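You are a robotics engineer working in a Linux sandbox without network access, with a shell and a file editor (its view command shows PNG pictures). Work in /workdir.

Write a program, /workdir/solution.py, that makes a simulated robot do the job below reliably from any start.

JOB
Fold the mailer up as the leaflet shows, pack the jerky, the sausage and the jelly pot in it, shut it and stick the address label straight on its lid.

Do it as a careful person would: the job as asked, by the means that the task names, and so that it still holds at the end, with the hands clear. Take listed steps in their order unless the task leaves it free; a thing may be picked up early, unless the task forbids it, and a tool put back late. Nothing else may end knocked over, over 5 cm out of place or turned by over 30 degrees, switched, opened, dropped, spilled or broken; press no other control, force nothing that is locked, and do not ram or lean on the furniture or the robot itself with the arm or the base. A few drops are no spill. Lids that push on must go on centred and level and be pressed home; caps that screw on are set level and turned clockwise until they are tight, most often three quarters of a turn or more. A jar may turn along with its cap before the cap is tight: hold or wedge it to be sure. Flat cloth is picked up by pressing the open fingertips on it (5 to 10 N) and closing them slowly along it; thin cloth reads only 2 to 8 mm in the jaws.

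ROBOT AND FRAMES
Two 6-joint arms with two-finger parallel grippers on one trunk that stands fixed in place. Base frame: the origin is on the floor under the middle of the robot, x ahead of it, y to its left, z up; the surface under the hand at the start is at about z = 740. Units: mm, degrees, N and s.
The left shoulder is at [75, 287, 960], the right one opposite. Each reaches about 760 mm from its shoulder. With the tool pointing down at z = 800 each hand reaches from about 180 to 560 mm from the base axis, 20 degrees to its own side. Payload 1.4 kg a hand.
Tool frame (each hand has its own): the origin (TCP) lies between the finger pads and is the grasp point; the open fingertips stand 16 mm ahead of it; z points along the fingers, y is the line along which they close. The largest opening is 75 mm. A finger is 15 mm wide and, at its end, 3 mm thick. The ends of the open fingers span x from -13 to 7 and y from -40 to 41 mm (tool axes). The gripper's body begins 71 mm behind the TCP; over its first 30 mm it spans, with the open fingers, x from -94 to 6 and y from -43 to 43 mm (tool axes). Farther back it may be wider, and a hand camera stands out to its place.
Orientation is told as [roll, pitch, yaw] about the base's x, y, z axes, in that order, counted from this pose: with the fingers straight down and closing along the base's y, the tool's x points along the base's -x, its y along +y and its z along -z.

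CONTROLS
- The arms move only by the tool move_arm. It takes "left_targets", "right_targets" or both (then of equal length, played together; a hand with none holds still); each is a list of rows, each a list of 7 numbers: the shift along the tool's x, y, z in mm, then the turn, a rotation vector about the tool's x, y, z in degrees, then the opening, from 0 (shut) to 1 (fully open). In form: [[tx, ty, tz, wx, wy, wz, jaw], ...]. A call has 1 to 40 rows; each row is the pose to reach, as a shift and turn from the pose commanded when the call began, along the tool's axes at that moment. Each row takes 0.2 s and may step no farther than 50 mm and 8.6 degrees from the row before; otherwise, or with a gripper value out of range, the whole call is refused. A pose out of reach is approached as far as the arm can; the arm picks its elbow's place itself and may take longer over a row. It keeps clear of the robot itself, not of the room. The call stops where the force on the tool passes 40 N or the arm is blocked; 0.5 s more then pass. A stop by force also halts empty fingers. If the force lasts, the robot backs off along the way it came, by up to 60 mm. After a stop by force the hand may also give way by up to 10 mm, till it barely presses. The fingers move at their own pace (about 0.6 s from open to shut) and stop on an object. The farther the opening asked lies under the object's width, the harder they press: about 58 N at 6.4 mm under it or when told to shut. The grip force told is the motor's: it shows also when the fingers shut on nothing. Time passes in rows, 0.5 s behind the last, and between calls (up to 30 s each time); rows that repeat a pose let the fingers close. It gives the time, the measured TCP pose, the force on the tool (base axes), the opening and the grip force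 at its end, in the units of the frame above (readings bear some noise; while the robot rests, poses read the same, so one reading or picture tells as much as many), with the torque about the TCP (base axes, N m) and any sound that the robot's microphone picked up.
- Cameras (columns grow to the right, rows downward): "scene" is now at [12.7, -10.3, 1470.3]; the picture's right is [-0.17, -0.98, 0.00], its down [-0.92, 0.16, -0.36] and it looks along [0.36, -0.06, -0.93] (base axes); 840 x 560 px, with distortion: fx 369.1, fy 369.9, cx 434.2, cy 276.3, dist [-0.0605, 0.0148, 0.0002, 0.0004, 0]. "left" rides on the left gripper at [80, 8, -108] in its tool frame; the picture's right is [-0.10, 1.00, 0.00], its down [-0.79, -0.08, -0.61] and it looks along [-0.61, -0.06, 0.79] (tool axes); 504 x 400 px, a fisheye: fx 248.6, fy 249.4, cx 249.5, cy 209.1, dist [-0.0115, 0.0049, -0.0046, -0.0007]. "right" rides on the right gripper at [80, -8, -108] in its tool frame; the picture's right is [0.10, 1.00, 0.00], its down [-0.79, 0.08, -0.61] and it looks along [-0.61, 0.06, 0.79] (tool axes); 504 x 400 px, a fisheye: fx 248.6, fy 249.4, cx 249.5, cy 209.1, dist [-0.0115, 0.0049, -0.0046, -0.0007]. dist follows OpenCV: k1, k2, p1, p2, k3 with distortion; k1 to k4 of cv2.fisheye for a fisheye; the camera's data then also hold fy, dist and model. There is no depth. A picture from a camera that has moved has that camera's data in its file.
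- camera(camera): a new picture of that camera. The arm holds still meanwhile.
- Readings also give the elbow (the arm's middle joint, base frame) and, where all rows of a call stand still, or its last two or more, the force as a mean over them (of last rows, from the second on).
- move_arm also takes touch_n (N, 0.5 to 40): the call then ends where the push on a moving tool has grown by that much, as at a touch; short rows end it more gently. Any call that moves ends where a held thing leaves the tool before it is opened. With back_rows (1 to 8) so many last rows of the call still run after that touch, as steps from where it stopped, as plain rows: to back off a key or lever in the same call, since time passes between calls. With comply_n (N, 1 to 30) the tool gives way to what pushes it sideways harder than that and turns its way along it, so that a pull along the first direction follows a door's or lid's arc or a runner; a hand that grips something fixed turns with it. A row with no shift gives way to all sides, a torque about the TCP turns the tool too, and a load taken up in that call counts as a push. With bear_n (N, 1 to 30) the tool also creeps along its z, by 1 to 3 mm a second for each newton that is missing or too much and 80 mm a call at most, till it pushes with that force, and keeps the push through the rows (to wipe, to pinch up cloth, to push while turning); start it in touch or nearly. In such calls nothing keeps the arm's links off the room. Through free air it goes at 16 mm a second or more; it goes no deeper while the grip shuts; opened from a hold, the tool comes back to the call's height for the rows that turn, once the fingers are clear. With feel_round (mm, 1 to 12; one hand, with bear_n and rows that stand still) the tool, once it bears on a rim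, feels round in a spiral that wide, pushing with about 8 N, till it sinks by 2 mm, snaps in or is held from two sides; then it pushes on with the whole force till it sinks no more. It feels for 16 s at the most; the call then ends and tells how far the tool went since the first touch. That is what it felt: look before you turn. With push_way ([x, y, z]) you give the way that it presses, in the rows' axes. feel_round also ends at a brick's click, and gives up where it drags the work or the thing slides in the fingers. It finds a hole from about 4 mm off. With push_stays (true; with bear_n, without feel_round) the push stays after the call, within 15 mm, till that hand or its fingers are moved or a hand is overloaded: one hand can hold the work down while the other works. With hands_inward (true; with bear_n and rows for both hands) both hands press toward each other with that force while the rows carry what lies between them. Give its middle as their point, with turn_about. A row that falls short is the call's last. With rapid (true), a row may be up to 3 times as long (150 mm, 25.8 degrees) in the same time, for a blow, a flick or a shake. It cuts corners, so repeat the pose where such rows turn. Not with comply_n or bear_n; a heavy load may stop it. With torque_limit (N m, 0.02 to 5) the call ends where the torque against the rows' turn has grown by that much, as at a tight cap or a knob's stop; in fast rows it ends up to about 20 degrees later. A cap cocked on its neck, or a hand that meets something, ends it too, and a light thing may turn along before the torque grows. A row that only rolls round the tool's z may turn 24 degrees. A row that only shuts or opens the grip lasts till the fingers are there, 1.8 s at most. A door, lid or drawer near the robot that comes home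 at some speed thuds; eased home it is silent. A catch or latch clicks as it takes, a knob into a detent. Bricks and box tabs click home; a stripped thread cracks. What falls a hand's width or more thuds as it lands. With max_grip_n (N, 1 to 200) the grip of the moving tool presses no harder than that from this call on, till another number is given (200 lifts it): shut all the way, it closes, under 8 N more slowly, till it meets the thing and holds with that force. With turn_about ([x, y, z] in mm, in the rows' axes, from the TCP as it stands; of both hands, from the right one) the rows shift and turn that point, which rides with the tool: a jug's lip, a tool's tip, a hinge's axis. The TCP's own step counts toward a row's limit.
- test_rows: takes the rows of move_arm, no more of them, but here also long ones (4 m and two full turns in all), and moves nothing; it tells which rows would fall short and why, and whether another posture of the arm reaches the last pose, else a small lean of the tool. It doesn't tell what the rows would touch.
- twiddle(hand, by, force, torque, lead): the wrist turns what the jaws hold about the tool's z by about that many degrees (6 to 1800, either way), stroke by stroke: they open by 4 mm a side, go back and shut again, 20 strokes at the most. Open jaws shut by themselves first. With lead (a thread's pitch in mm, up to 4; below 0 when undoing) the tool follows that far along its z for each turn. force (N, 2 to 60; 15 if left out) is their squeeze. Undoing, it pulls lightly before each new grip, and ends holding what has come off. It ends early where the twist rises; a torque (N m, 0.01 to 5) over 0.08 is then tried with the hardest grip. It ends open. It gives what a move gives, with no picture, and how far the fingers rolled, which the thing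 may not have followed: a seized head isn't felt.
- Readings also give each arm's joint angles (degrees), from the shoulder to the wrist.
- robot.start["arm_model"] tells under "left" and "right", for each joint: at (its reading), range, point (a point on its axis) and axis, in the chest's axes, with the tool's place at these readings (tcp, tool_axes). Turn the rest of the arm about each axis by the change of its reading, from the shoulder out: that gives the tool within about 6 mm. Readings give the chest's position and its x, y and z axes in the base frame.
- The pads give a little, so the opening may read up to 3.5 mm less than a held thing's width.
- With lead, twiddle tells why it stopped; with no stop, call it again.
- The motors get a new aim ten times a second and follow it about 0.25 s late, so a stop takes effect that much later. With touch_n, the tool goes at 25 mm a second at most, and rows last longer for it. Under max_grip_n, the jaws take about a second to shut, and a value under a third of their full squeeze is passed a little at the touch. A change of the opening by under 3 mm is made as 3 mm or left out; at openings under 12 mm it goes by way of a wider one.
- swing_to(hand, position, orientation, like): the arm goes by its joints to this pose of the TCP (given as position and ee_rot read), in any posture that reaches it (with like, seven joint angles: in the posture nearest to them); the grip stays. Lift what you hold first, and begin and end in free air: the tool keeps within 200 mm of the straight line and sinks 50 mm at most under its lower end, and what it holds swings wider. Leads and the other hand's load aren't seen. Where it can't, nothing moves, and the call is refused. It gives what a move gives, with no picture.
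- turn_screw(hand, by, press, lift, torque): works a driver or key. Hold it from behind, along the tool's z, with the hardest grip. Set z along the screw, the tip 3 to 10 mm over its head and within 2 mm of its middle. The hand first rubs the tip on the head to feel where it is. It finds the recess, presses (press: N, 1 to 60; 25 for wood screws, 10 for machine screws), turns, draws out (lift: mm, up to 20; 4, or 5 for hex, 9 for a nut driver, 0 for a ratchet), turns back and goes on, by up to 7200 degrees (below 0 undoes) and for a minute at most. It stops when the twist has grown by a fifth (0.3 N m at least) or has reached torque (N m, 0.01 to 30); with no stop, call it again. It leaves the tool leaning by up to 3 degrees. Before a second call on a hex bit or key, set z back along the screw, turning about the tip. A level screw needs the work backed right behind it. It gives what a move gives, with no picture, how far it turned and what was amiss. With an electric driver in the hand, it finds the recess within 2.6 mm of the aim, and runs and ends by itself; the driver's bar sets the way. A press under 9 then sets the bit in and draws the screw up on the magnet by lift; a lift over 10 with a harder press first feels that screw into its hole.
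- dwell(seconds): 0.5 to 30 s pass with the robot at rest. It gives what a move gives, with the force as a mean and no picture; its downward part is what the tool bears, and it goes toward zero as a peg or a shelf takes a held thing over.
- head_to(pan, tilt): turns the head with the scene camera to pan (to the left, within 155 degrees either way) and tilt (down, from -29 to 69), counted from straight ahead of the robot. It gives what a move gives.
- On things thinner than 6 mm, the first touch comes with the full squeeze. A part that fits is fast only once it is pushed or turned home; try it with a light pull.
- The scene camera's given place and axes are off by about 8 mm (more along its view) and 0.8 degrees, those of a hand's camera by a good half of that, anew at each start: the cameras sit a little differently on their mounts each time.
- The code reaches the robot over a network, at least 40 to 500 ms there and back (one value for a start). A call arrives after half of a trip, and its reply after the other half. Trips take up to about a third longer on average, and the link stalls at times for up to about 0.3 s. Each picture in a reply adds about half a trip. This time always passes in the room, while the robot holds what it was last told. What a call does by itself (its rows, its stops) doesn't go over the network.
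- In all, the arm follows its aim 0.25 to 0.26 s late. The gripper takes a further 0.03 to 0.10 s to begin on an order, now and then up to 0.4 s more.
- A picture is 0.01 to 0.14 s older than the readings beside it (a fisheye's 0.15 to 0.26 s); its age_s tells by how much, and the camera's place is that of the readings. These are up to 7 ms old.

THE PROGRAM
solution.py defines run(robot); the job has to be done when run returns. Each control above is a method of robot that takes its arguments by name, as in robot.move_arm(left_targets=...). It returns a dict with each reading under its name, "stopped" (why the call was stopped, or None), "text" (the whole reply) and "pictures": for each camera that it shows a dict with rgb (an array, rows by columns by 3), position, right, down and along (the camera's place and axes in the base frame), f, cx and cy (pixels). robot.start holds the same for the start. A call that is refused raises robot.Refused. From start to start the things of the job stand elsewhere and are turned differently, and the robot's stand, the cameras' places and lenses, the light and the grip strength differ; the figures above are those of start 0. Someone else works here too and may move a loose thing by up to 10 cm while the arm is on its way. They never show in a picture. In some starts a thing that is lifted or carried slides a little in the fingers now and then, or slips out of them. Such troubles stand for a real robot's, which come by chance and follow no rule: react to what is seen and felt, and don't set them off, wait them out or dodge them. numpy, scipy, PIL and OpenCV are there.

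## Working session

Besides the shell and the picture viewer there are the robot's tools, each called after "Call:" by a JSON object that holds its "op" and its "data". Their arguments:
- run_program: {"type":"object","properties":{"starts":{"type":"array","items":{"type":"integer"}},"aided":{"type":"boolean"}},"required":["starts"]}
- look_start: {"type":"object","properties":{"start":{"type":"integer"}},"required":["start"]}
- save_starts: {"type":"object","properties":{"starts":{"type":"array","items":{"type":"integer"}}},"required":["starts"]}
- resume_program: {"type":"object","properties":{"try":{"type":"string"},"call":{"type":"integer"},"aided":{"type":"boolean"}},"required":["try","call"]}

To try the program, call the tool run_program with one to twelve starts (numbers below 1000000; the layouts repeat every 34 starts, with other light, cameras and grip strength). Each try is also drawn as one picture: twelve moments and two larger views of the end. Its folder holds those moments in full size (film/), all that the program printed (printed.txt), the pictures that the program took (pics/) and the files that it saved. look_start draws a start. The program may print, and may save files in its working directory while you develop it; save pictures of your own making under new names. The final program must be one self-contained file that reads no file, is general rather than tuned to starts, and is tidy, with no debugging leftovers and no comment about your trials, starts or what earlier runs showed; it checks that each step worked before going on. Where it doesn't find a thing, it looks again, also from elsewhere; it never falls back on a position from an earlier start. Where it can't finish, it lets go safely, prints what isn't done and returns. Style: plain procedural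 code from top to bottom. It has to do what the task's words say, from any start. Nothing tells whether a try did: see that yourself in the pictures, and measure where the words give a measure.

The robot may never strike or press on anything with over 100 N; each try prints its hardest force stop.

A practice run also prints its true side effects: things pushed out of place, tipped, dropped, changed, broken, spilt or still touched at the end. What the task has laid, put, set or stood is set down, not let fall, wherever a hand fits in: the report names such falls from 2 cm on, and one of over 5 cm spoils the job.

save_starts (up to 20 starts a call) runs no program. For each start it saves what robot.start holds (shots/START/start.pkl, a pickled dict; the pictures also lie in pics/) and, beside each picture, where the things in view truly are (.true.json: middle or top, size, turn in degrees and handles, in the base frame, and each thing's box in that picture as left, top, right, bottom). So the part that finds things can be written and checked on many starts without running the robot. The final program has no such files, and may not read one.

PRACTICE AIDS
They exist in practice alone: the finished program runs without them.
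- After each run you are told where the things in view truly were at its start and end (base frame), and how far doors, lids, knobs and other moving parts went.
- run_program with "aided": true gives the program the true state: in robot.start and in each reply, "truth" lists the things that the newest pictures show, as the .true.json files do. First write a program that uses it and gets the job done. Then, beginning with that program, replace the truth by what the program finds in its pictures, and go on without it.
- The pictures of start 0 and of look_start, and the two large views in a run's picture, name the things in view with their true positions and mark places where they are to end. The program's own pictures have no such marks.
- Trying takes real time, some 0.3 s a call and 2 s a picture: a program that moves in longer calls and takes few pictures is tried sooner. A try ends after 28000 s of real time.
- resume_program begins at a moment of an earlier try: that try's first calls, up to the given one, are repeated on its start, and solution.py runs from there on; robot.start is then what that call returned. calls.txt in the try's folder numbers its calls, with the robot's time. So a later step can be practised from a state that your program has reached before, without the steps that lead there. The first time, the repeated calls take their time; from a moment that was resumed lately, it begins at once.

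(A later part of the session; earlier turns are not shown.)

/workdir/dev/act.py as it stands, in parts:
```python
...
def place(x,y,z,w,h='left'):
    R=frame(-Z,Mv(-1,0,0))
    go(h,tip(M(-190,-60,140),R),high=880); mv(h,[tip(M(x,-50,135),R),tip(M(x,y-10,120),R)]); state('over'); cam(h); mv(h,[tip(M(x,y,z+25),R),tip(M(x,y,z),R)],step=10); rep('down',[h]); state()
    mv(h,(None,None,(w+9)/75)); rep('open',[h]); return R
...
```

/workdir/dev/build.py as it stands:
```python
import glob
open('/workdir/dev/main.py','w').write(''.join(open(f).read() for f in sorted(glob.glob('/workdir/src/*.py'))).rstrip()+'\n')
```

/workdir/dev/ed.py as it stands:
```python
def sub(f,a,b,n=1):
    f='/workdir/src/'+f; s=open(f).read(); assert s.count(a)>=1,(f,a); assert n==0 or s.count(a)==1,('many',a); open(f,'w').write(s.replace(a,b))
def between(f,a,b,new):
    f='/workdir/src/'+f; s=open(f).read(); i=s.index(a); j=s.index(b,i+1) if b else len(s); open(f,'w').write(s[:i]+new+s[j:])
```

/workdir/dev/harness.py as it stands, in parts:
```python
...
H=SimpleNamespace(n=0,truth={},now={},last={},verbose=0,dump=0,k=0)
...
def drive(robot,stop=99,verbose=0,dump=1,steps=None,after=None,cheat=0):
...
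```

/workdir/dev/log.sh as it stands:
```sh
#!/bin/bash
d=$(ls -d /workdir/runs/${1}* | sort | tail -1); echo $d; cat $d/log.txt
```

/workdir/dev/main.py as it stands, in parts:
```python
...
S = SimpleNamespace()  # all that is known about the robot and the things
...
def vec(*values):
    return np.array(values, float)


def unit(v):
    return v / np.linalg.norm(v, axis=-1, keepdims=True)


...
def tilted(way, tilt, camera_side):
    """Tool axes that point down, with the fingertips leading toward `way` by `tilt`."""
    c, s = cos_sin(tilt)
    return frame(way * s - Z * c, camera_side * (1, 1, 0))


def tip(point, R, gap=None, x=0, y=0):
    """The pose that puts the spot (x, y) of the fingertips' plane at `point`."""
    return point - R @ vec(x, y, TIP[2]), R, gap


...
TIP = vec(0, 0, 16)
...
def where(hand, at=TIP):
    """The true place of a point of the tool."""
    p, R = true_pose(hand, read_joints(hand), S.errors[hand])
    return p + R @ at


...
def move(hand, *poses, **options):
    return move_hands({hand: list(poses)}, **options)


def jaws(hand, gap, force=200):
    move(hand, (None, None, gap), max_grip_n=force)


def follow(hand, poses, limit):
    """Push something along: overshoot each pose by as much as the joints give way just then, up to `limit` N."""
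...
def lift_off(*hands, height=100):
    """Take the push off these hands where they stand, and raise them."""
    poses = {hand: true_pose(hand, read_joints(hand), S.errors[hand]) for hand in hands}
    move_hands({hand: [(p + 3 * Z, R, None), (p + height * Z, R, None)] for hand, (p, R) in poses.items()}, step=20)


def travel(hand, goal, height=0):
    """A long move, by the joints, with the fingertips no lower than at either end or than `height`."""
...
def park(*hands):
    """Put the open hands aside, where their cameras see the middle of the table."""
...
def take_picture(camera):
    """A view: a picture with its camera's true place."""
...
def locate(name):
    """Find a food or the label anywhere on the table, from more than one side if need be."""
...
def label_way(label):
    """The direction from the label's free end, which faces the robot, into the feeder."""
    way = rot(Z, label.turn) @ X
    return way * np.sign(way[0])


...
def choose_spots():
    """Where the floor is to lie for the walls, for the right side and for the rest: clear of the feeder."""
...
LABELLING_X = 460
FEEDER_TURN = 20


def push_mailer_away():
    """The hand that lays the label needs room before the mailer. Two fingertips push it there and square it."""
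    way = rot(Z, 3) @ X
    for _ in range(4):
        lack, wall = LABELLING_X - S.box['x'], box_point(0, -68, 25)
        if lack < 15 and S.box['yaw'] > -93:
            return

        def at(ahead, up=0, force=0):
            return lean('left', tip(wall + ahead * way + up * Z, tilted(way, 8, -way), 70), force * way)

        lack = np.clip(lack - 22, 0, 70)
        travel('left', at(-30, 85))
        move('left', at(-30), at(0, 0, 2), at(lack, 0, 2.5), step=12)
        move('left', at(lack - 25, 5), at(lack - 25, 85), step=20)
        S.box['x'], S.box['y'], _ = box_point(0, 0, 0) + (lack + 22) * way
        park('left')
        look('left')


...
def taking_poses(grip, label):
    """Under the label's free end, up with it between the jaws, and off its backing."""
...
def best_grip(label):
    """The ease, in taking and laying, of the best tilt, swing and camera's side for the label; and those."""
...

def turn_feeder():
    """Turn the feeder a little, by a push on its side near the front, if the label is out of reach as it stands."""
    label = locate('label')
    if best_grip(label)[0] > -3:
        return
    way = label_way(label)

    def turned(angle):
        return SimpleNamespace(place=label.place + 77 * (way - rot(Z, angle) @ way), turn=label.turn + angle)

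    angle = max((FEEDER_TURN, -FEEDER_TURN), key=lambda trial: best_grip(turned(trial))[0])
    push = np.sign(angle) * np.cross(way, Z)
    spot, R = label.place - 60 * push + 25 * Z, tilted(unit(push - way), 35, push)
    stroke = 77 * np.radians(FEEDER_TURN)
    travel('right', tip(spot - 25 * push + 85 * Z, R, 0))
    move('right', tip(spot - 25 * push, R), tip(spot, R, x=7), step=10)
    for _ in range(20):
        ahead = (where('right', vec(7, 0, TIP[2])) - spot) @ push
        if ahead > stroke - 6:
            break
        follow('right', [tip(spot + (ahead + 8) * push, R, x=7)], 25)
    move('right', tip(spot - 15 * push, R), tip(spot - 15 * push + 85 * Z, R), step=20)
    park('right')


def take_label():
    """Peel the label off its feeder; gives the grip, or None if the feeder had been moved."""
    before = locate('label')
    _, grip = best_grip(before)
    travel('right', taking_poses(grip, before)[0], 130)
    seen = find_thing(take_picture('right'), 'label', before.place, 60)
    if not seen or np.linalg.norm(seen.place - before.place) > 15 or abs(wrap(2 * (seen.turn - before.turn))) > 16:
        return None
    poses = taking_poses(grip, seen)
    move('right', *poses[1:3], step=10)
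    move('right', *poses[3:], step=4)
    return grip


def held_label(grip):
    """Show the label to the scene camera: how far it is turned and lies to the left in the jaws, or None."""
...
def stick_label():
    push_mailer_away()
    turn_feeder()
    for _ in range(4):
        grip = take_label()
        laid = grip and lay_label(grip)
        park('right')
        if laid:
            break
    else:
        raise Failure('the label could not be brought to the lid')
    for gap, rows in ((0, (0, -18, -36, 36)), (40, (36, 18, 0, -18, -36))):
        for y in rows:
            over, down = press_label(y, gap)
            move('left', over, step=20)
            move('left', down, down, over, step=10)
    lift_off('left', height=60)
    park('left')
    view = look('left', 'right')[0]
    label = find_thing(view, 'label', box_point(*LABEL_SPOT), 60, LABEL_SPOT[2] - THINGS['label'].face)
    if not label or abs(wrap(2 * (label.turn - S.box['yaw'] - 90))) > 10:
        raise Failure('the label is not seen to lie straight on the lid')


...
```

```bash
cd /workdir/dev; cat > e1.py <<'E'
from ed import *
between('7_label.py','def turn_feeder(','def take_label(','''def shifted(thing, shift):
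    return SimpleNamespace(place=thing.place + shift, turn=thing.turn)


def way_out_for_feeder(label):
    """How far to the right the feeder has to slide for its label to be within reach; None if it can stay."""
    right = np.cross(label_way(label), Z)
    shifts = [distance * right for distance in range(0, 200, 20)
              if not distance or label.place[1] - distance > S.table.right + 90]
    eases = [min(3, best_grip(shifted(label, shift))[0]) for shift in shifts]
    return shifts[np.argmax(eases)] if eases[0] < min(-3, max(eases)) else None


def slide_feeder(label, shift):
    """Push the feeder that carries this label sideways with two fingertips."""
    way = unit(shift)
    side = label.place + 42 * label_way(label) - 60 * way + 25 * Z

    def at(ahead, up=0):
        return tip(side + ahead * way + up * Z, tilted(way, 25, way), 70, x=7)

    travel('right', at(-20, 85))
    move('right', at(-20), at(0), step=10)
    for _ in range(40):
        ahead = (where('right', vec(7, 0, TIP[2])) - side) @ way
        if ahead > shift @ way - 7:
            break
        follow('right', [at(ahead + 10)], 25)
    move('right', at(ahead - 30), at(ahead - 30, 85), step=20)
    park('right')


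''')
sub('7_label.py',"FEEDER_TURN = 20\n","")
sub('7_label.py',"""    push_mailer_away()
    turn_feeder()
""","""    push_mailer_away()
    home = locate('label')
    shift = way_out_for_feeder(home)
    if shift is not None:
        slide_feeder(home, shift)
""")
sub('7_label.py',"""    lift_off('left', height=60)
    park('left')
""","""    lift_off('left', height=60)
    park('left')
    if shift is not None:
        slide_feeder(S.things['label'], -shift)
""")
sub('7_label.py',"""    travel('right', taking_poses(grip, before)[0], 130)
""","""    p, R, gap = taking_poses(grip, before)[0]
    travel('right', (p + vec(50, 0, 20), R, gap), 130)
    move('right', (p, R, gap))
""")
E
python e1.py; python build.py; cat > ../solution.py <<'E'
import sys; sys.path.insert(0,'/workdir/dev')
from harness import *
from harness import drive
import main
def t():
    home=locate('label'); choose_spots(); old=dict(S.box); x,y,_=S.spots['rest']; S.box.update(x=460,y=y,yaw=-90)
    shift = way_out_for_feeder(home); print(shift)
    if shift is not None: slide_feeder(home, shift)
    for _ in range(2):
        g=take_label(); print('grip',g,best_grip(S.things['label'])[0])
        if g:
            take_picture('right'); r=main.held_label(g); take_picture('right'); t=H.truth['address label']; print(t['centre'],t['yaw'],t['tilt'], where('right'))
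            if r: break
        park('right')
    jaws('right',40); park('right')
    if shift is not None: slide_feeder(S.things['label'], -shift)
    take_picture('scene')
def run(robot): drive(robot,stop=1,after=t)
E
```

```text
(no output)
```

Call:
{"op": "resume_program", "data": {"try": "089_start30", "call": 51, "aided": true}}

```text
start 30: the program ran to its end; ended at 289 s after 81 calls; force stops 0; side effects: none; picture: runs/097_start30/film.png
truly, at the start (base frame, mm): mailer middle [371.0, 23.0, 741.0], turned -133.0 degrees; jerky middle [276.0, 424.0, 750.0], turned -130.0 degrees; mailer inside top [374.0, 20.0, 743.0], turned -133.0 degrees; sausage middle [525.0, 344.0, 758.0], turned -144.0 degrees; jelly pot middle [234.0, 243.0, 759.0], turned -102.0 degrees; address label middle [241.0, -356.0, 815.0], turned -102.0 degrees; label feeder middle [281.0, -365.0, 777.0], turned -102.0 degrees; mailer left front ear middle [388.0, 179.0, 741.0], turned to -0.0 degrees (shut 90.0, open 0.0); mailer front wall middle [302.0, 88.0, 741.0], turned to 0.0 degrees (shut 90.0, open 0.0); mailer left outer wall middle [464.0, 122.0, 741.0], turned to 0.0 degrees (shut 90.0, open 0.0); mailer left wall top middle [490.0, 149.0, 741.0], turned to 0.0 degrees (shut 90.0, open 0.0); mailer left inner wall middle [515.0, 176.0, 741.0], turned to 0.0 degrees (shut 90.0, open 0.0); mailer right lid wing middle [432.0, -192.0, 741.0], turned to 0.0 degrees (shut 90.0, open 0.0); mailer right back ear middle [355.0, -133.0, 741.0], turned to 0.0 degrees (shut 90.0, open 0.0); mailer right front ear middle [217.0, -4.0, 741.0], turned to -0.0 degrees (shut 90.0, open 0.0); mailer right inner wall middle [228.0, -131.0, 741.0], turned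 to 0.0 degrees (shut 90.0, open 0.0)
truly, at the end (base frame, mm): mailer middle [371.0, 23.0, 741.0], turned -133.0 degrees; jerky middle [276.0, 424.0, 750.0], turned -130.0 degrees; mailer inside top [374.0, 20.0, 743.0], turned -133.0 degrees; sausage middle [525.0, 344.0, 758.0], turned -144.0 degrees; jelly pot middle [234.0, 243.0, 759.0], turned -102.0 degrees; address label middle [239.0, -349.0, 815.0], turned -101.0 degrees; label feeder middle [284.0, -359.0, 777.0], turned -101.0 degrees; mailer left front ear middle [388.0, 179.0, 741.0], turned to -0.0 degrees (shut 90.0, open 0.0); mailer right lid wing middle [432.0, -192.0, 741.0], turned to 0.0 degrees (shut 90.0, open 0.0); mailer right back ear middle [355.0, -133.0, 741.0], turned to 0.0 degrees (shut 90.0, open 0.0); mailer left inner wall middle [515.0, 176.0, 741.0], turned to 0.0 degrees (shut 90.0, open 0.0); mailer left wall top middle [490.0, 149.0, 741.0], turned to 0.0 degrees (shut 90.0, open 0.0); mailer right inner wall middle [228.0, -131.0, 741.0], turned to 0.0 degrees (shut 90.0, open 0.0); mailer left outer wall middle [464.0, 122.0, 741.0], turned to 0.0 degrees (shut 90.0, open 0.0); mailer front wall middle [302.0, 88.0, 741.0], turned to 0.0 degrees (shut 90.0, open 0.0); mailer right wall top middle [253.0, -104.0, 741.0], turned to 0.0 degrees (shut 90.0, open 0.0)
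truly, parts that move: mailer left front ear turns from 90 (shut) to 0 (open) degrees: -0 at the start, -0 to -0 on the way, -0 at the end; mailer front wall turns from 90 (shut) to 0 (open) degrees: 0 at the start, 0 to 0 on the way, 0 at the end; mailer left outer wall turns from 90 (shut) to 0 (open) degrees: 0 at the start, 0 to 0 on the way, 0 at the end; mailer left wall top turns from 90 (shut) to 0 (open) degrees: 0 at the start, 0 to 0 on the way, 0 at the end; mailer left inner wall turns from 90 (shut) to 0 (open) degrees: 0 at the start, 0 to 0 on the way, 0 at the end; mailer right lid wing turns from 90 (shut) to 0 (open) degrees: 0 at the start, 0 to 0 on the way, 0 at the end; mailer right back ear turns from 90 (shut) to 0 (open) degrees: 0 at the start, 0 to 0 on the way, 0 at the end; mailer right front ear turns from 90 (shut) to 0 (open) degrees: -0 at the start, -0 to -0 on the way, -0 at the end
checkpoint 0.0 1 51
1@51 real 224s
```

```bash
cd /workdir; dev/log.sh | cut -c1-200
```

```text
/workdir/runs/097_start30
  52 find label scene 0.86 err [-7. -2.] 0
[-19.9 -98.    0. ]
  61 slide_feeder:1900 addre240,-366,75 y-101 t0 label280,-374,37 y-101 t0 r[ 283 -178  21]g70
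  62 slide_feeder:1900 addre239,-372,75 y-101 t0 label279,-380,38 y-101 t0 r[ 292 -176  19]g70
  63 slide_feeder:1900 addre237,-382,75 y-101 t0 label277,-390,37 y-101 t0 r[ 301 -180  21]g70
  64 slide_feeder:1900 addre235,-392,75 y-101 t0 label275,-400,37 y-101 t0 r[ 311 -183  21]g70
  65 slide_feeder:1900 addre232,-404,75 y-101 t0 label272,-412,37 y-101 t0 r[ 323 -186  22]g70
  66 slide_feeder:1900 addre230,-413,75 y-101 t0 label270,-422,38 y-101 t0 r[ 333 -183  23]g70
  67 slide_feeder:1900 addre228,-426,75 y-101 t0 label268,-434,38 y-101 t0 r[ 343 -194  21]g70
  68 slide_feeder:1900 addre225,-439,75 y-101 t0 label265,-447,37 y-101 t0 r[ 356 -194  23]g70
  69 slide_feeder:1900 addre223,-449,75 y-101 t0 label264,-457,37 y-101 t0 r[ 366 -196  21]g70
  72 find label scene 0.75 err [-7. -1.] 0
  74 take_label:1911  r[ 414 -270 136]g45 right hand out of reach, approached as far as the arm can:row 2 (row 2: the arm would meet the robot's body; short by 12.0 mm and 0.0 degrees)
  77 find label right 0.69 err [-3.  3.] -1
  78 take_label:1916  r[ 413 -271 134]g45 right hand out of reach, approached as far as the arm can:row 1 (row 1: the arm would meet the robot's body; short by 7.0 mm and 0.0 degrees)
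  80 take_label:1917 addre219,-449,75 y-101 t1 r[ 412 -258 110]g0
grip (45, 45, 1) 3.781059459805725
  held (45, 45, 1) None
[219.0, -449.0, 815.0] -101.0 1 [438.3 -55.3 889.5]
  90 find label scene 0.73 err [-7.  0.] 0
  92 take_label:1911  r[ 413 -269 137]g45 right hand out of reach, approached as far as the arm can:row 2 (row 2: the arm would meet the robot's body; short by 16.0 mm and 0.0 degrees)
  95 find label right 0.65 err [-4.  3.] 0
  96 take_label:1916  r[ 412 -269 136]g45 right hand out of reach, approached as far as the arm can:row 1 (row 1: the arm would meet the robot's body; short by 9.0 mm and 0.0 degrees)
grip (45, 45, 1) 2.8131174385038236
  held (45, 45, 1) None
[219.0, -449.0, 814.0] -101.0 1 [440.  -54.9 892.9]
  120 slide_feeder:1900 addre219,-446,75 y-101 t1 r[ 484 -218  19]g70
  121 slide_feeder:1900 addre221,-438,75 y-102 t1 label266,-448,37 y-102 t0 r[ 476 -218  21]g70
  122 slide_feeder:1900 addre224,-429,75 y-102 t1 label268,-439,37 y-103 t0 r[ 467 -216  23]g70
  123 slide_feeder:1900 addre225,-420,75 y-102 t1 label270,-430,37 y-103 t0 r[ 458 -213  21]g70
  124 slide_feeder:1900 addre227,-411,75 y-102 t1 label272,-421,37 y-102 t0 r[ 449 -211  22]g70
  125 slide_feeder:1900 addre229,-400,75 y-101 t1 label274,-410,37 y-102 t0 r[ 438 -210  22]g70
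  126 slide_feeder:1900 addre231,-390,75 y-101 t1 label276,-400,37 y-102 t0 r[ 427 -209  23]g70
  127 slide_feeder:1900 addre234,-376,75 y-101 t1 label278,-386,38 y-101 t0 r[ 414 -205  22]g70
  128 slide_feeder:1900 addre236,-366,75 y-101 t1 label280,-375,37 y-101 t0 r[ 403 -205  21]g70
  129 slide_feeder:1900 addre238,-356,75 y-101 t1 label283,-366,37 y-101 t0 r[ 394 -201  21]g70
  130 slide_feeder:1901 addre239,-349,75 y-101 t1 label284,-359,37 y-101 t0 r[ 421 -205 105]g70
```

```bash
cd /workdir; ls; cat solution.py; wc -l src/*.py; cat src/7_label.py
```

```text
dev
pics
runs
shots
solution.py
src
start0
import sys; sys.path.insert(0,'/workdir/dev')
from harness import *
from harness import drive
import main
def t():
    home=locate('label'); choose_spots(); old=dict(S.box); x,y,_=S.spots['rest']; S.box.update(x=460,y=y,yaw=-90)
    shift = way_out_for_feeder(home); print(shift)
    if shift is not None: slide_feeder(home, shift)
    for _ in range(2):
        g=take_label(); print('grip',g,best_grip(S.things['label'])[0])
        if g:
            take_picture('right'); r=main.held_label(g); take_picture('right'); t=H.truth['address label']; print(t['centre'],t['yaw'],t['tilt'], where('right'))
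            if r: break
        park('right')
    jaws('right',40); park('right')
    if shift is not None: slide_feeder(S.things['label'], -shift)
    take_picture('scene')
def run(robot): drive(robot,stop=1,after=t)
  336 src/1_core.py
  522 src/2_vision.py
  312 src/3_room.py
  397 src/4_fold.py
   61 src/5_pack.py
  176 src/6_close.py
  184 src/7_label.py
   51 src/9_run.py
 2039 total
# ---------------------------------------------------------------- the label

LABEL_SPOT = vec(25, 0, 69)  # on the lid, beside the print
LABEL_REACH = 68  # of the held label beyond the fingertips
LABEL_DROOP = 5
LABELLING_X = 460


def push_mailer_away():
    """The hand that lays the label needs room before the mailer. Two fingertips push it there and square it."""
    way = rot(Z, 3) @ X
    for _ in range(4):
        lack, wall = LABELLING_X - S.box['x'], box_point(0, -68, 25)
        if lack < 15 and S.box['yaw'] > -93:
            return

        def at(ahead, up=0, force=0):
            return lean('left', tip(wall + ahead * way + up * Z, tilted(way, 8, -way), 70), force * way)

        lack = np.clip(lack - 22, 0, 70)
        travel('left', at(-30, 85))
        move('left', at(-30), at(0, 0, 2), at(lack, 0, 2.5), step=12)
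        move('left', at(lack - 25, 5), at(lack - 25, 85), step=20)
        S.box['x'], S.box['y'], _ = box_point(0, 0, 0) + (lack + 22) * way
        park('left')
        look('left')


def label_grip(way, point, tilt, swing, camera, gap):
    """The right hand's lower fingertip at `point`. The plane between the jaws dips toward `way`; the hand swings in it."""
    R = tilted(way, tilt, camera * np.cross(Z, way))
    upward = np.sign(R[2, 1])
    return tip(point, rot(upward * R[:, 1], swing) @ R, gap, y=-upward * gap / 2)


def taking_poses(grip, label):
    """Under the label's free end, up with it between the jaws, and off its backing."""
    way = label_way(label)
    end = label.place + THINGS['label'].face * Z - 42 * way
    return [label_grip(way, end + ahead * way + height * Z, *grip, gap) for ahead, height, gap in (
        (-12, 40, 45), (-12, -12, 45), (13, -20, 45), (13, -10, 45), (11, -2, 45), (13, 6, 45),
        *((13, 6, gap) for gap in range(40, -1, -5)), (13, 6, 0), (18, 20, 0), (26, 40, 0), (30, 65, 0), (30, 78, 0))]


def laying_poses(grip, aside=0):
    """The label's far end onto the lid, the rest after it, and the fingers out from under it."""
    (c, s), reach, far = cos_sin(50), LABEL_REACH, 42
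    return [label_grip(box_way(0, 1, 0), box_point(*(LABEL_SPOT + (aside, far - back, height))), tilt, *grip[1:], gap)
            for back, height, tilt, gap in (
                (reach * s, reach * c + 35, 50, 0), (reach * s, reach * c + 12, 50, 0), (reach * s, reach * c, 50, 0),
                (reach * .88, 30, 55, 0), (reach * .95, 16, 58, 0), (reach * .98, 7, 60, 0),
                (reach * .98, 7, 60, 8), (reach * .98, 7, 60, 16), (92, 7, 60, 16), (100, 70, 45, 16))]


def showing_pose(grip):
    return label_grip(box_way(0, 1, 0), box_point(25, -20, 150), 75, *grip[1:], 0)


def best_grip(label):
    """The ease, in taking and laying, of the best tilt, swing and camera's side for the label; and those."""
    options = []
    for grip in product((45, 40, 35, 30), range(-45, 46, 15), (1, -1)):
        poses = *taking_poses(grip, label), showing_pose(grip), *laying_poses(grip)
        room = min(8, *(ease('right', pose) for pose in poses))
        options.append((3 * room + grip[0] - .3 * abs(grip[1]), room, grip))
    return max(options)[1:]


def shifted(thing, shift):
    return SimpleNamespace(place=thing.place + shift, turn=thing.turn)


def way_out_for_feeder(label):
    """How far to the right the feeder has to slide for its label to be within reach; None if it can stay."""
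    right = np.cross(label_way(label), Z)
    shifts = [distance * right for distance in range(0, 200, 20)
              if not distance or label.place[1] - distance > S.table.right + 90]
    eases = [min(3, best_grip(shifted(label, shift))[0]) for shift in shifts]
    return shifts[np.argmax(eases)] if eases[0] < min(-3, max(eases)) else None


def slide_feeder(label, shift):
    """Push the feeder that carries this label sideways with two fingertips."""
    way = unit(shift)
    side = label.place + 42 * label_way(label) - 60 * way + 25 * Z

    def at(ahead, up=0):
        return tip(side + ahead * way + up * Z, tilted(way, 25, way), 70, x=7)

    travel('right', at(-20, 85))
    move('right', at(-20), at(0), step=10)
    for _ in range(40):
        ahead = (where('right', vec(7, 0, TIP[2])) - side) @ way
        if ahead > shift @ way - 7:
            break
        follow('right', [at(ahead + 10)], 25)
    move('right', at(ahead - 30), at(ahead - 30, 85), step=20)
    park('right')


def take_label():
    """Peel the label off its feeder; gives the grip, or None if the feeder had been moved."""
    before = locate('label')
    _, grip = best_grip(before)
    p, R, gap = taking_poses(grip, before)[0]
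    travel('right', (p + vec(50, 0, 20), R, gap), 130)
    move('right', (p, R, gap))
    seen = find_thing(take_picture('right'), 'label', before.place, 60)
    if not seen or np.linalg.norm(seen.place - before.place) > 15 or abs(wrap(2 * (seen.turn - before.turn))) > 16:
        return None
    poses = taking_poses(grip, seen)
    move('right', *poses[1:3], step=10)
    move('right', *poses[3:], step=4)
    return grip


def held_label(grip):
    """Show the label to the scene camera: how far it is turned and lies to the left in the jaws, or None."""
    travel('right', showing_pose(grip), 150)
    view = take_picture('scene')
    p, R = true_pose('right', read_joints('right'), S.errors['right'])
    upward, fingertips = R[:, 1] * np.sign(R[2, 1]), p + R @ TIP
    along = rot(upward, -grip[1]) @ R[:, 2]
    plane = np.column_stack([along, np.cross(upward, along), upward]) @ rot(Y, LABEL_DROOP)
    layers, middle = [colour(view, 'white')], fingertips + (LABEL_REACH - 42) * plane[:, 0]
    _, middle, turn = match(view, layers, label_stencil, middle, 24, range(-40, 41, 5), 3, plane)
    score, middle, turn = match(view, layers, label_stencil, middle, 6, turn + np.arange(-5, 5.1, .5), 1, plane)
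    return (turn, (middle - fingertips) @ plane @ rot(Z, turn) @ Y) if score > .35 else None


def press_label(y, gap):
    """The left fingertips over the label and pressing on it: shut on its middle line, or open near its edges."""
    way = box_way(0, 1, 0) if gap else box_way(1, 0, 0)
    point, R = box_point(*(LABEL_SPOT + y * Y)), tilted(way, 35, -way)
    return tip(point + 12 * Z, R, gap), lean('left', tip(point, R, gap), -6 * Z)


def lay_label(grip):
    """Lay the label on the lid, true to its edges, and pin it while the fingers leave; tells whether it was held."""
    held = held_label(grip)
    if not held:
        return False
    turn, aside = held
    poses = laying_poses((grip[0], grip[1] - turn, grip[2]), aside)
    move('right', *poses[:2], step=10)
    move('right', *poses[2:6], step=4)
    over, down = press_label(15, 0)
    travel('left', (over[0] + 50 * Z, *over[1:]))
    move('left', over, down, step=10)
    move('right', *poses[6:9], step=3)
    move('right', poses[9], step=15)
    move('left', over, step=10)
    return True


def stick_label():
    push_mailer_away()
    home = locate('label')
    shift = way_out_for_feeder(home)
    if shift is not None:
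        slide_feeder(home, shift)
    for _ in range(4):
        grip = take_label()
        laid = grip and lay_label(grip)
        park('right')
        if laid:
            break
    else:
        raise Failure('the label could not be brought to the lid')
    for gap, rows in ((0, (0, -18, -36, 36)), (40, (36, 18, 0, -18, -36))):
        for y in rows:
            over, down = press_label(y, gap)
            move('left', over, step=20)
            move('left', down, down, over, step=10)
    lift_off('left', height=60)
    park('left')
    if shift is not None:
        slide_feeder(S.things['label'], -shift)
    view = look('left', 'right')[0]
    label = find_thing(view, 'label', box_point(*LABEL_SPOT), 60, LABEL_SPOT[2] - THINGS['label'].face)
    if not label or abs(wrap(2 * (label.turn - S.box['yaw'] - 90))) > 10:
        raise Failure('the label is not seen to lie straight on the lid')
```

```bash
cd /workdir; cat src/1_core.py
```

```text
"""Fold a mailer from its flat blank, pack three foods in it, shut it and label it.

The arms and cameras are first calibrated on the flat blank. From then on a jointed model of the
card is fitted to the pictures before and after each step. Units: mm, degrees, N.
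A pose is (TCP position, tool axes as columns, jaw gap), where None keeps what is commanded.
Mailer axes: origin on the table under the middle of the floor, x to its right, y to its lid.
"""
from contextlib import suppress
from itertools import product
from types import SimpleNamespace

import cv2
import numpy as np
from scipy.ndimage import map_coordinates
from scipy.spatial.transform import Rotation

S = SimpleNamespace()  # all that is known about the robot and the things
X, Y, Z = np.eye(3)
TABLE_Z = 740.0
SIDE = {'left': 1, 'right': -1}
OTHER = {'left': 'right', 'right': 'left'}


class Failure(Exception):
    """A step cannot be done."""


# ---------------------------------------------------------------- geometry

def vec(*values):
    return np.array(values, float)


def unit(v):
    return v / np.linalg.norm(v, axis=-1, keepdims=True)


def cos_sin(angle):
    return np.cos(np.radians(angle)), np.sin(np.radians(angle))


def wrap(angle):
    return (angle + 180) % 360 - 180


def rot(axis, angle):
    x, y, z = axis
    c, s = cos_sin(angle)
    k = np.array([[0, -z, y], [z, 0, -x], [-y, x, 0]])
    return np.eye(3) + s * k + (1 - c) * k @ k


def from_turn(turn):
    return Rotation.from_rotvec(turn, degrees=True).as_matrix()


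def to_turn(R):
    return Rotation.from_matrix(R).as_rotvec(degrees=True)


def frame(z, x):
    """Tool axes with the fingers along z and the camera's side toward x."""
    z = unit(z)
    x = unit(x - z * (x @ z))
    return np.column_stack([x, np.cross(z, x), z])


def tilted(way, tilt, camera_side):
    """Tool axes that point down, with the fingertips leading toward `way` by `tilt`."""
    c, s = cos_sin(tilt)
    return frame(way * s - Z * c, camera_side * (1, 1, 0))


def tip(point, R, gap=None, x=0, y=0):
    """The pose that puts the spot (x, y) of the fingertips' plane at `point`."""
    return point - R @ vec(x, y, TIP[2]), R, gap


def against(point, normal, R):
    """The pose whose shut fingertips touch a panel's middle plane at `point`, pushing along `normal`."""
    return tip(point - normal * (1.5 + np.abs(normal @ R) @ (6.5, 3, 0)), R, 0)


# ---------------------------------------------------------------- arms

DOWN = np.diag([-1.0, 1, -1])
TIP = vec(0, 0, 16)
OPEN = 75
LIMITS = vec([-148, 173], [-88, 118], [40, 175], [-88, 88], [2, 178], [-118, 118])
STIFFNESS = vec(80, 80, 80, 10, 10, 10)  # N m / rad
LEVERS = vec(.5, .5, .45, .25, .18, .06)  # about the longest lever of the fingertips at each joint, m
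SAG = vec(0, 1.8, 0, 3.5, 4.5, 4.5)  # unread bend of each joint per metre of the hand's lever
HAND_BALLS = vec([90, 0, -118, 26], [-44, 0, -115, 32], [-44, 0, -170, 34], [-80, 0, -80, 18],
                 [0, 47, -62, 14], [0, -47, -62, 14])  # x, y, z and radius in the tool's frame
# An arm's errors: six joint offsets, a shift of the whole arm, shift and turn of its camera.
ARM_SPREAD = vec(1, 1, 1, 3, 3, 3, 15, 6, 5, 5, 5, 5, .5, .5, .5)


def shoulder(hand):
    return vec(60, 300 * SIDE[hand], 960)


def forward(hand, q):
    """TCP position, tool axes and Jacobian (per radian, in metres) at these joint angles."""
    s = SIDE[hand]
    links = ((-s * Z, q[0], (20, 0, 0)), (Y, q[1], (0, 0, 264)), (Y, q[2] - 90, (245, 0, 60)),
             (Y, q[3] - 90, (0, 0, -74)), (s * X, q[4] - 90, (0, 0, 0)), (s * Z, q[5], (-44, 0, -166.3)))
    p, R, points, axes = shoulder(hand), np.eye(3), [], []
    for axis, angle, link in links:
        points.append(p)
        axes.append(R @ axis)
        R = R @ rot(axis, angle)
        p = p + R @ link
    return p, R @ DOWN, np.hstack([np.cross(axes, p - points) / 1000, axes]).T


def inverse(hand, p, R):
    """Joint angles for a pose. Beyond reach the elbow comes out stretched, outside its limits."""
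    s = SIDE[hand]
    d = p - R @ vec(44, 0, 166.3) - shoulder(hand)
    bearing = np.degrees(np.arctan2(d[1], d[0]))
    m = rot(Z, -bearing) @ R @ DOWN
    pitch, roll = np.degrees(np.arctan2([m[0, 2], m[1, 0]], [m[2, 2], m[1, 1]]))
    swing = np.degrees(np.arcsin(np.clip(-m[1, 2], -1, 1)))
    wrist = vec(np.hypot(d[0], d[1]) - 20, 0, d[2]) + rot(Y, pitch) @ vec(0, 0, 74)
    upper, fore = 264, np.hypot(245, 60)
    bend = np.arccos(np.clip((wrist @ wrist - upper ** 2 - fore ** 2) / (2 * upper * fore), -1, 1))
    lift = np.degrees(np.arctan2(wrist[0], wrist[2]) - np.arctan2(fore * np.sin(bend), upper + fore * np.cos(bend)))
    elbow = np.degrees(bend + np.arctan2(60, 245))
    return vec(-s * bearing, lift, elbow, wrap(pitch - lift - elbow + 180), 90 + s * swing, s * roll)


def torques(R, jacobian, force, at):
    return jacobian.T @ np.r_[force, np.cross(R @ at / 1000, force)]


def joint_error(hand, q, errors):
    _, R, jacobian = forward(hand, q)
    return errors[:6] + SAG * torques(R, jacobian, -Z, vec(-20, 0, -90))


def true_pose(hand, q, errors):
    """Where the tool truly is when its motors read q."""
    p, R, _ = forward(hand, q + joint_error(hand, q, errors))
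    return p + errors[6:9], R


def true_joints(hand, pose):
    return inverse(hand, pose[0] - S.errors[hand][6:9], pose[1])


def motor_joints(hand, pose):
    q = true_joints(hand, pose)
    return q - joint_error(hand, q, S.errors[hand])


def margin(hand, pose):
    """How far the nearest joint stays from its limit; below zero the pose is out of reach."""
    q = true_joints(hand, pose)
    q = np.array([q, q - S.errors[hand][:6]])
    return min((q - LIMITS[:, 0]).min(), (LIMITS[:, 1] - q).min())


def ease(hand, pose):
    """The lesser of the joints' margin and the hand's room from the shelf that carries the arms."""
    p, R, _ = forward(hand, motor_joints(hand, pose))
    x, y, z = (p + HAND_BALLS[:, :3] @ R.T).T
    outside = np.linalg.norm(np.clip([x - 152, np.abs(y) - 450, np.abs(z - 848) - 26], 0, None), axis=0)
    return min(margin(hand, pose), (outside - HAND_BALLS[:, 3]).min() - 15)


def read_pose(hand):
    turn = Rotation.from_euler('xyz', S.reply[hand + '_ee_rot'], degrees=True)
    return vec(*S.reply[hand + '_position']), turn.as_matrix() @ DOWN


def read_joints(hand):
    return inverse(hand, *read_pose(hand))


def jaw_gap(hand):
    return S.reply[hand + '_finger_gap']


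def where(hand, at=TIP):
    """The true place of a point of the tool."""
    p, R = true_pose(hand, read_joints(hand), S.errors[hand])
    return p + R @ at


def commanded(hand):
    p, R, gap = S.command[hand]
    return *true_pose(hand, inverse(hand, p, R), S.errors[hand]), gap


def lean(hand, pose, force, at=TIP):
    """The pose to command so that the soft arm stands at `pose` and pushes with `force`."""
    q = true_joints(hand, pose)
    _, R, jacobian = forward(hand, q)
    p, R, _ = forward(hand, q + np.degrees(torques(R, jacobian, force, at) / STIFFNESS))
    return p + S.errors[hand][6:9], R, pose[2]


def felt(hand, at=TIP):
    """The force that the tool exerts, from how far the joints trail their command."""
    q = read_joints(hand)
    _, R, jacobian = forward(hand, q)
    weight = 1 / vec(.7, 1, 1, .1, .1, .1)
    per_newton = np.column_stack([torques(R, jacobian, axis, at) for axis in (X, Y, Z)])
    load = STIFFNESS * np.radians(inverse(hand, *S.command[hand][:2]) - q)
    return np.linalg.lstsq(per_newton * weight[:, None], load * weight, rcond=None)[0]


def call(control, **arguments):
    try:
        reply = getattr(S.robot, control)(**arguments)
    except S.robot.Refused as refusal:
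        raise Failure(f'{control} was refused: {refusal}') from refusal
    if 'left_position' in reply:
        S.reply = {key: value for key, value in reply.items() if key != 'pictures'}
    S.clicks += str(reply.get('heard')).count('click')
    return reply


def dwell(seconds):
    call('dwell', seconds=seconds)


def cut_into_rows(paths, step, turn):
    """Rows for the hands' paths, played together, each with the number of its way point."""
    now, rows = {hand: commanded(hand) for hand in paths}, []
    for number, goals in enumerate(zip(*paths.values())):
        goal = {hand: [old if new is None else new for old, new in zip(now[hand], pose)]
                for hand, pose in zip(paths, goals)}
        shift = {hand: goal[hand][0] - now[hand][0] for hand in paths}
        twist = {hand: to_turn(now[hand][1].T @ goal[hand][1]) for hand in paths}
        count = int(max(max(np.linalg.norm(shift[hand]) / step, np.linalg.norm(twist[hand]) / turn)
                        for hand in paths)) + 1
        for share in np.arange(1, count + 1) / count:
            row = {}
            for hand, (p, R, gap) in now.items():
                pose = p + shift[hand] * share, R @ from_turn(twist[hand] * share)
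                row[hand] = (*forward(hand, motor_joints(hand, pose))[:2], gap + (goal[hand][2] - gap) * share)
            rows.append((number, row))
        now = goal
    return rows


def send(rows, options):
    """One move_arm call; tells why it ended early, or None."""
    targets = {}
    for hand in rows[0]:
        p0, R0, _ = S.command[hand]
        targets[hand + '_targets'] = [[*(R0.T @ (p - p0)).tolist(), *to_turn(R0.T @ R).tolist(),
                                       float(np.clip(gap / OPEN, 0, 1))] for p, R, gap in (row[hand] for row in rows)]
    reply = call('move_arm', **targets, **options)
    S.command.update(rows[-1])
    short = any('out of reach' in key for key in reply)
    for hand in SIDE if reply['stopped'] else rows[0] if short else ():
        S.command[hand] = (*read_pose(hand), S.command[hand][2])
        S.adrift.add(hand)
    return reply['stopped'] or ('out of reach' if short else None)


def move_hands(paths, step=30, turn=8, **options):
    """Take one or both hands through their way points; tells why they stopped early, or None."""
    resting = {hand: [commanded(hand)] for hand in SIDE if hand not in paths}
    for _ in range(3):
        rows, stop = cut_into_rows(paths, step, turn), None
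        while rows and not stop:
            batch, rows = rows[:40], rows[40:]
            stop = send([row for _, row in batch], options)
        if stop and resting:  # a stop also takes the push off a hand that holds the card down
            send([row for _, row in cut_into_rows(resting, 10, turn)], {})
        if not stop or 'left the tool' not in stop:
            break
        # Card that slides between the jaws is reported as a lost load: go on from that row.
        reached = min(batch, key=lambda item: sum(
            np.linalg.norm(p - S.command[hand][0]) + abs(gap - jaw_gap(hand)) for hand, (p, _, gap) in item[1].items()))
        paths = {hand: path[reached[0]:] for hand, path in paths.items()}
    return stop


def move(hand, *poses, **options):
    return move_hands({hand: list(poses)}, **options)


def jaws(hand, gap, force=200):
    move(hand, (None, None, gap), max_grip_n=force)


def follow(hand, poses, limit):
    """Push something along: overshoot each pose by as much as the joints give way just then, up to `limit` N."""
    for pose in poses:
        give = inverse(hand, *S.command[hand][:2]) - read_joints(hand)
        most = 1 + np.degrees(limit * LEVERS / STIFFNESS)
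        p, R, _ = forward(hand, true_joints(hand, pose) + give / max(1, np.abs(give / most).max()))
        move(hand, (p + S.errors[hand][6:9], R, pose[2]), step=15)


def lift_off(*hands, height=100):
    """Take the push off these hands where they stand, and raise them."""
    poses = {hand: true_pose(hand, read_joints(hand), S.errors[hand]) for hand in hands}
    move_hands({hand: [(p + 3 * Z, R, None), (p + height * Z, R, None)] for hand, (p, R) in poses.items()}, step=20)


def travel(hand, goal, height=0):
    """A long move, by the joints, with the fingertips no lower than at either end or than `height`."""
    for _ in range(2):
        start, path = commanded(hand), []
        lowest = max(TABLE_Z + height, min((p + R @ TIP)[2] for p, R, _ in (start, goal)))
        q0, q1 = true_joints(hand, start), true_joints(hand, goal)
        for q in np.linspace(q0, q1, int(np.abs(q1 - q0).max() / 6) + 2):
            p, R, _ = forward(hand, q)
            p = p + S.errors[hand][6:9]
            path.append((p + Z * max(0, lowest - (p + R @ TIP)[2]), R, None))
        stop = move(hand, *path, goal, step=45)
        if not stop or np.linalg.norm(where(hand) - goal[0] - goal[1] @ TIP) < 25:
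            return
        lift_off(hand, height=50)
    raise Failure(f'the {hand} hand could not get there: {stop}')


def park(*hands):
    """Put the open hands aside, where their cameras see the middle of the table."""
    for hand in hands:
        outward = unit(vec(-.2, SIDE[hand], 0))
        travel(hand, tip(vec(350, 350 * SIDE[hand], 965), tilted(-outward, 30, outward), OPEN))
        if hand in S.adrift:  # after a stop the command is known only roughly: name it outright
            p, R, _ = S.command[hand]
            call('swing_to', hand=hand, position=p.tolist(),
                 orientation=Rotation.from_matrix(R @ DOWN).as_euler('xyz', degrees=True).tolist(),
                 like=np.insert(inverse(hand, p, R), 2, 0).tolist())
            S.adrift.discard(hand)
```

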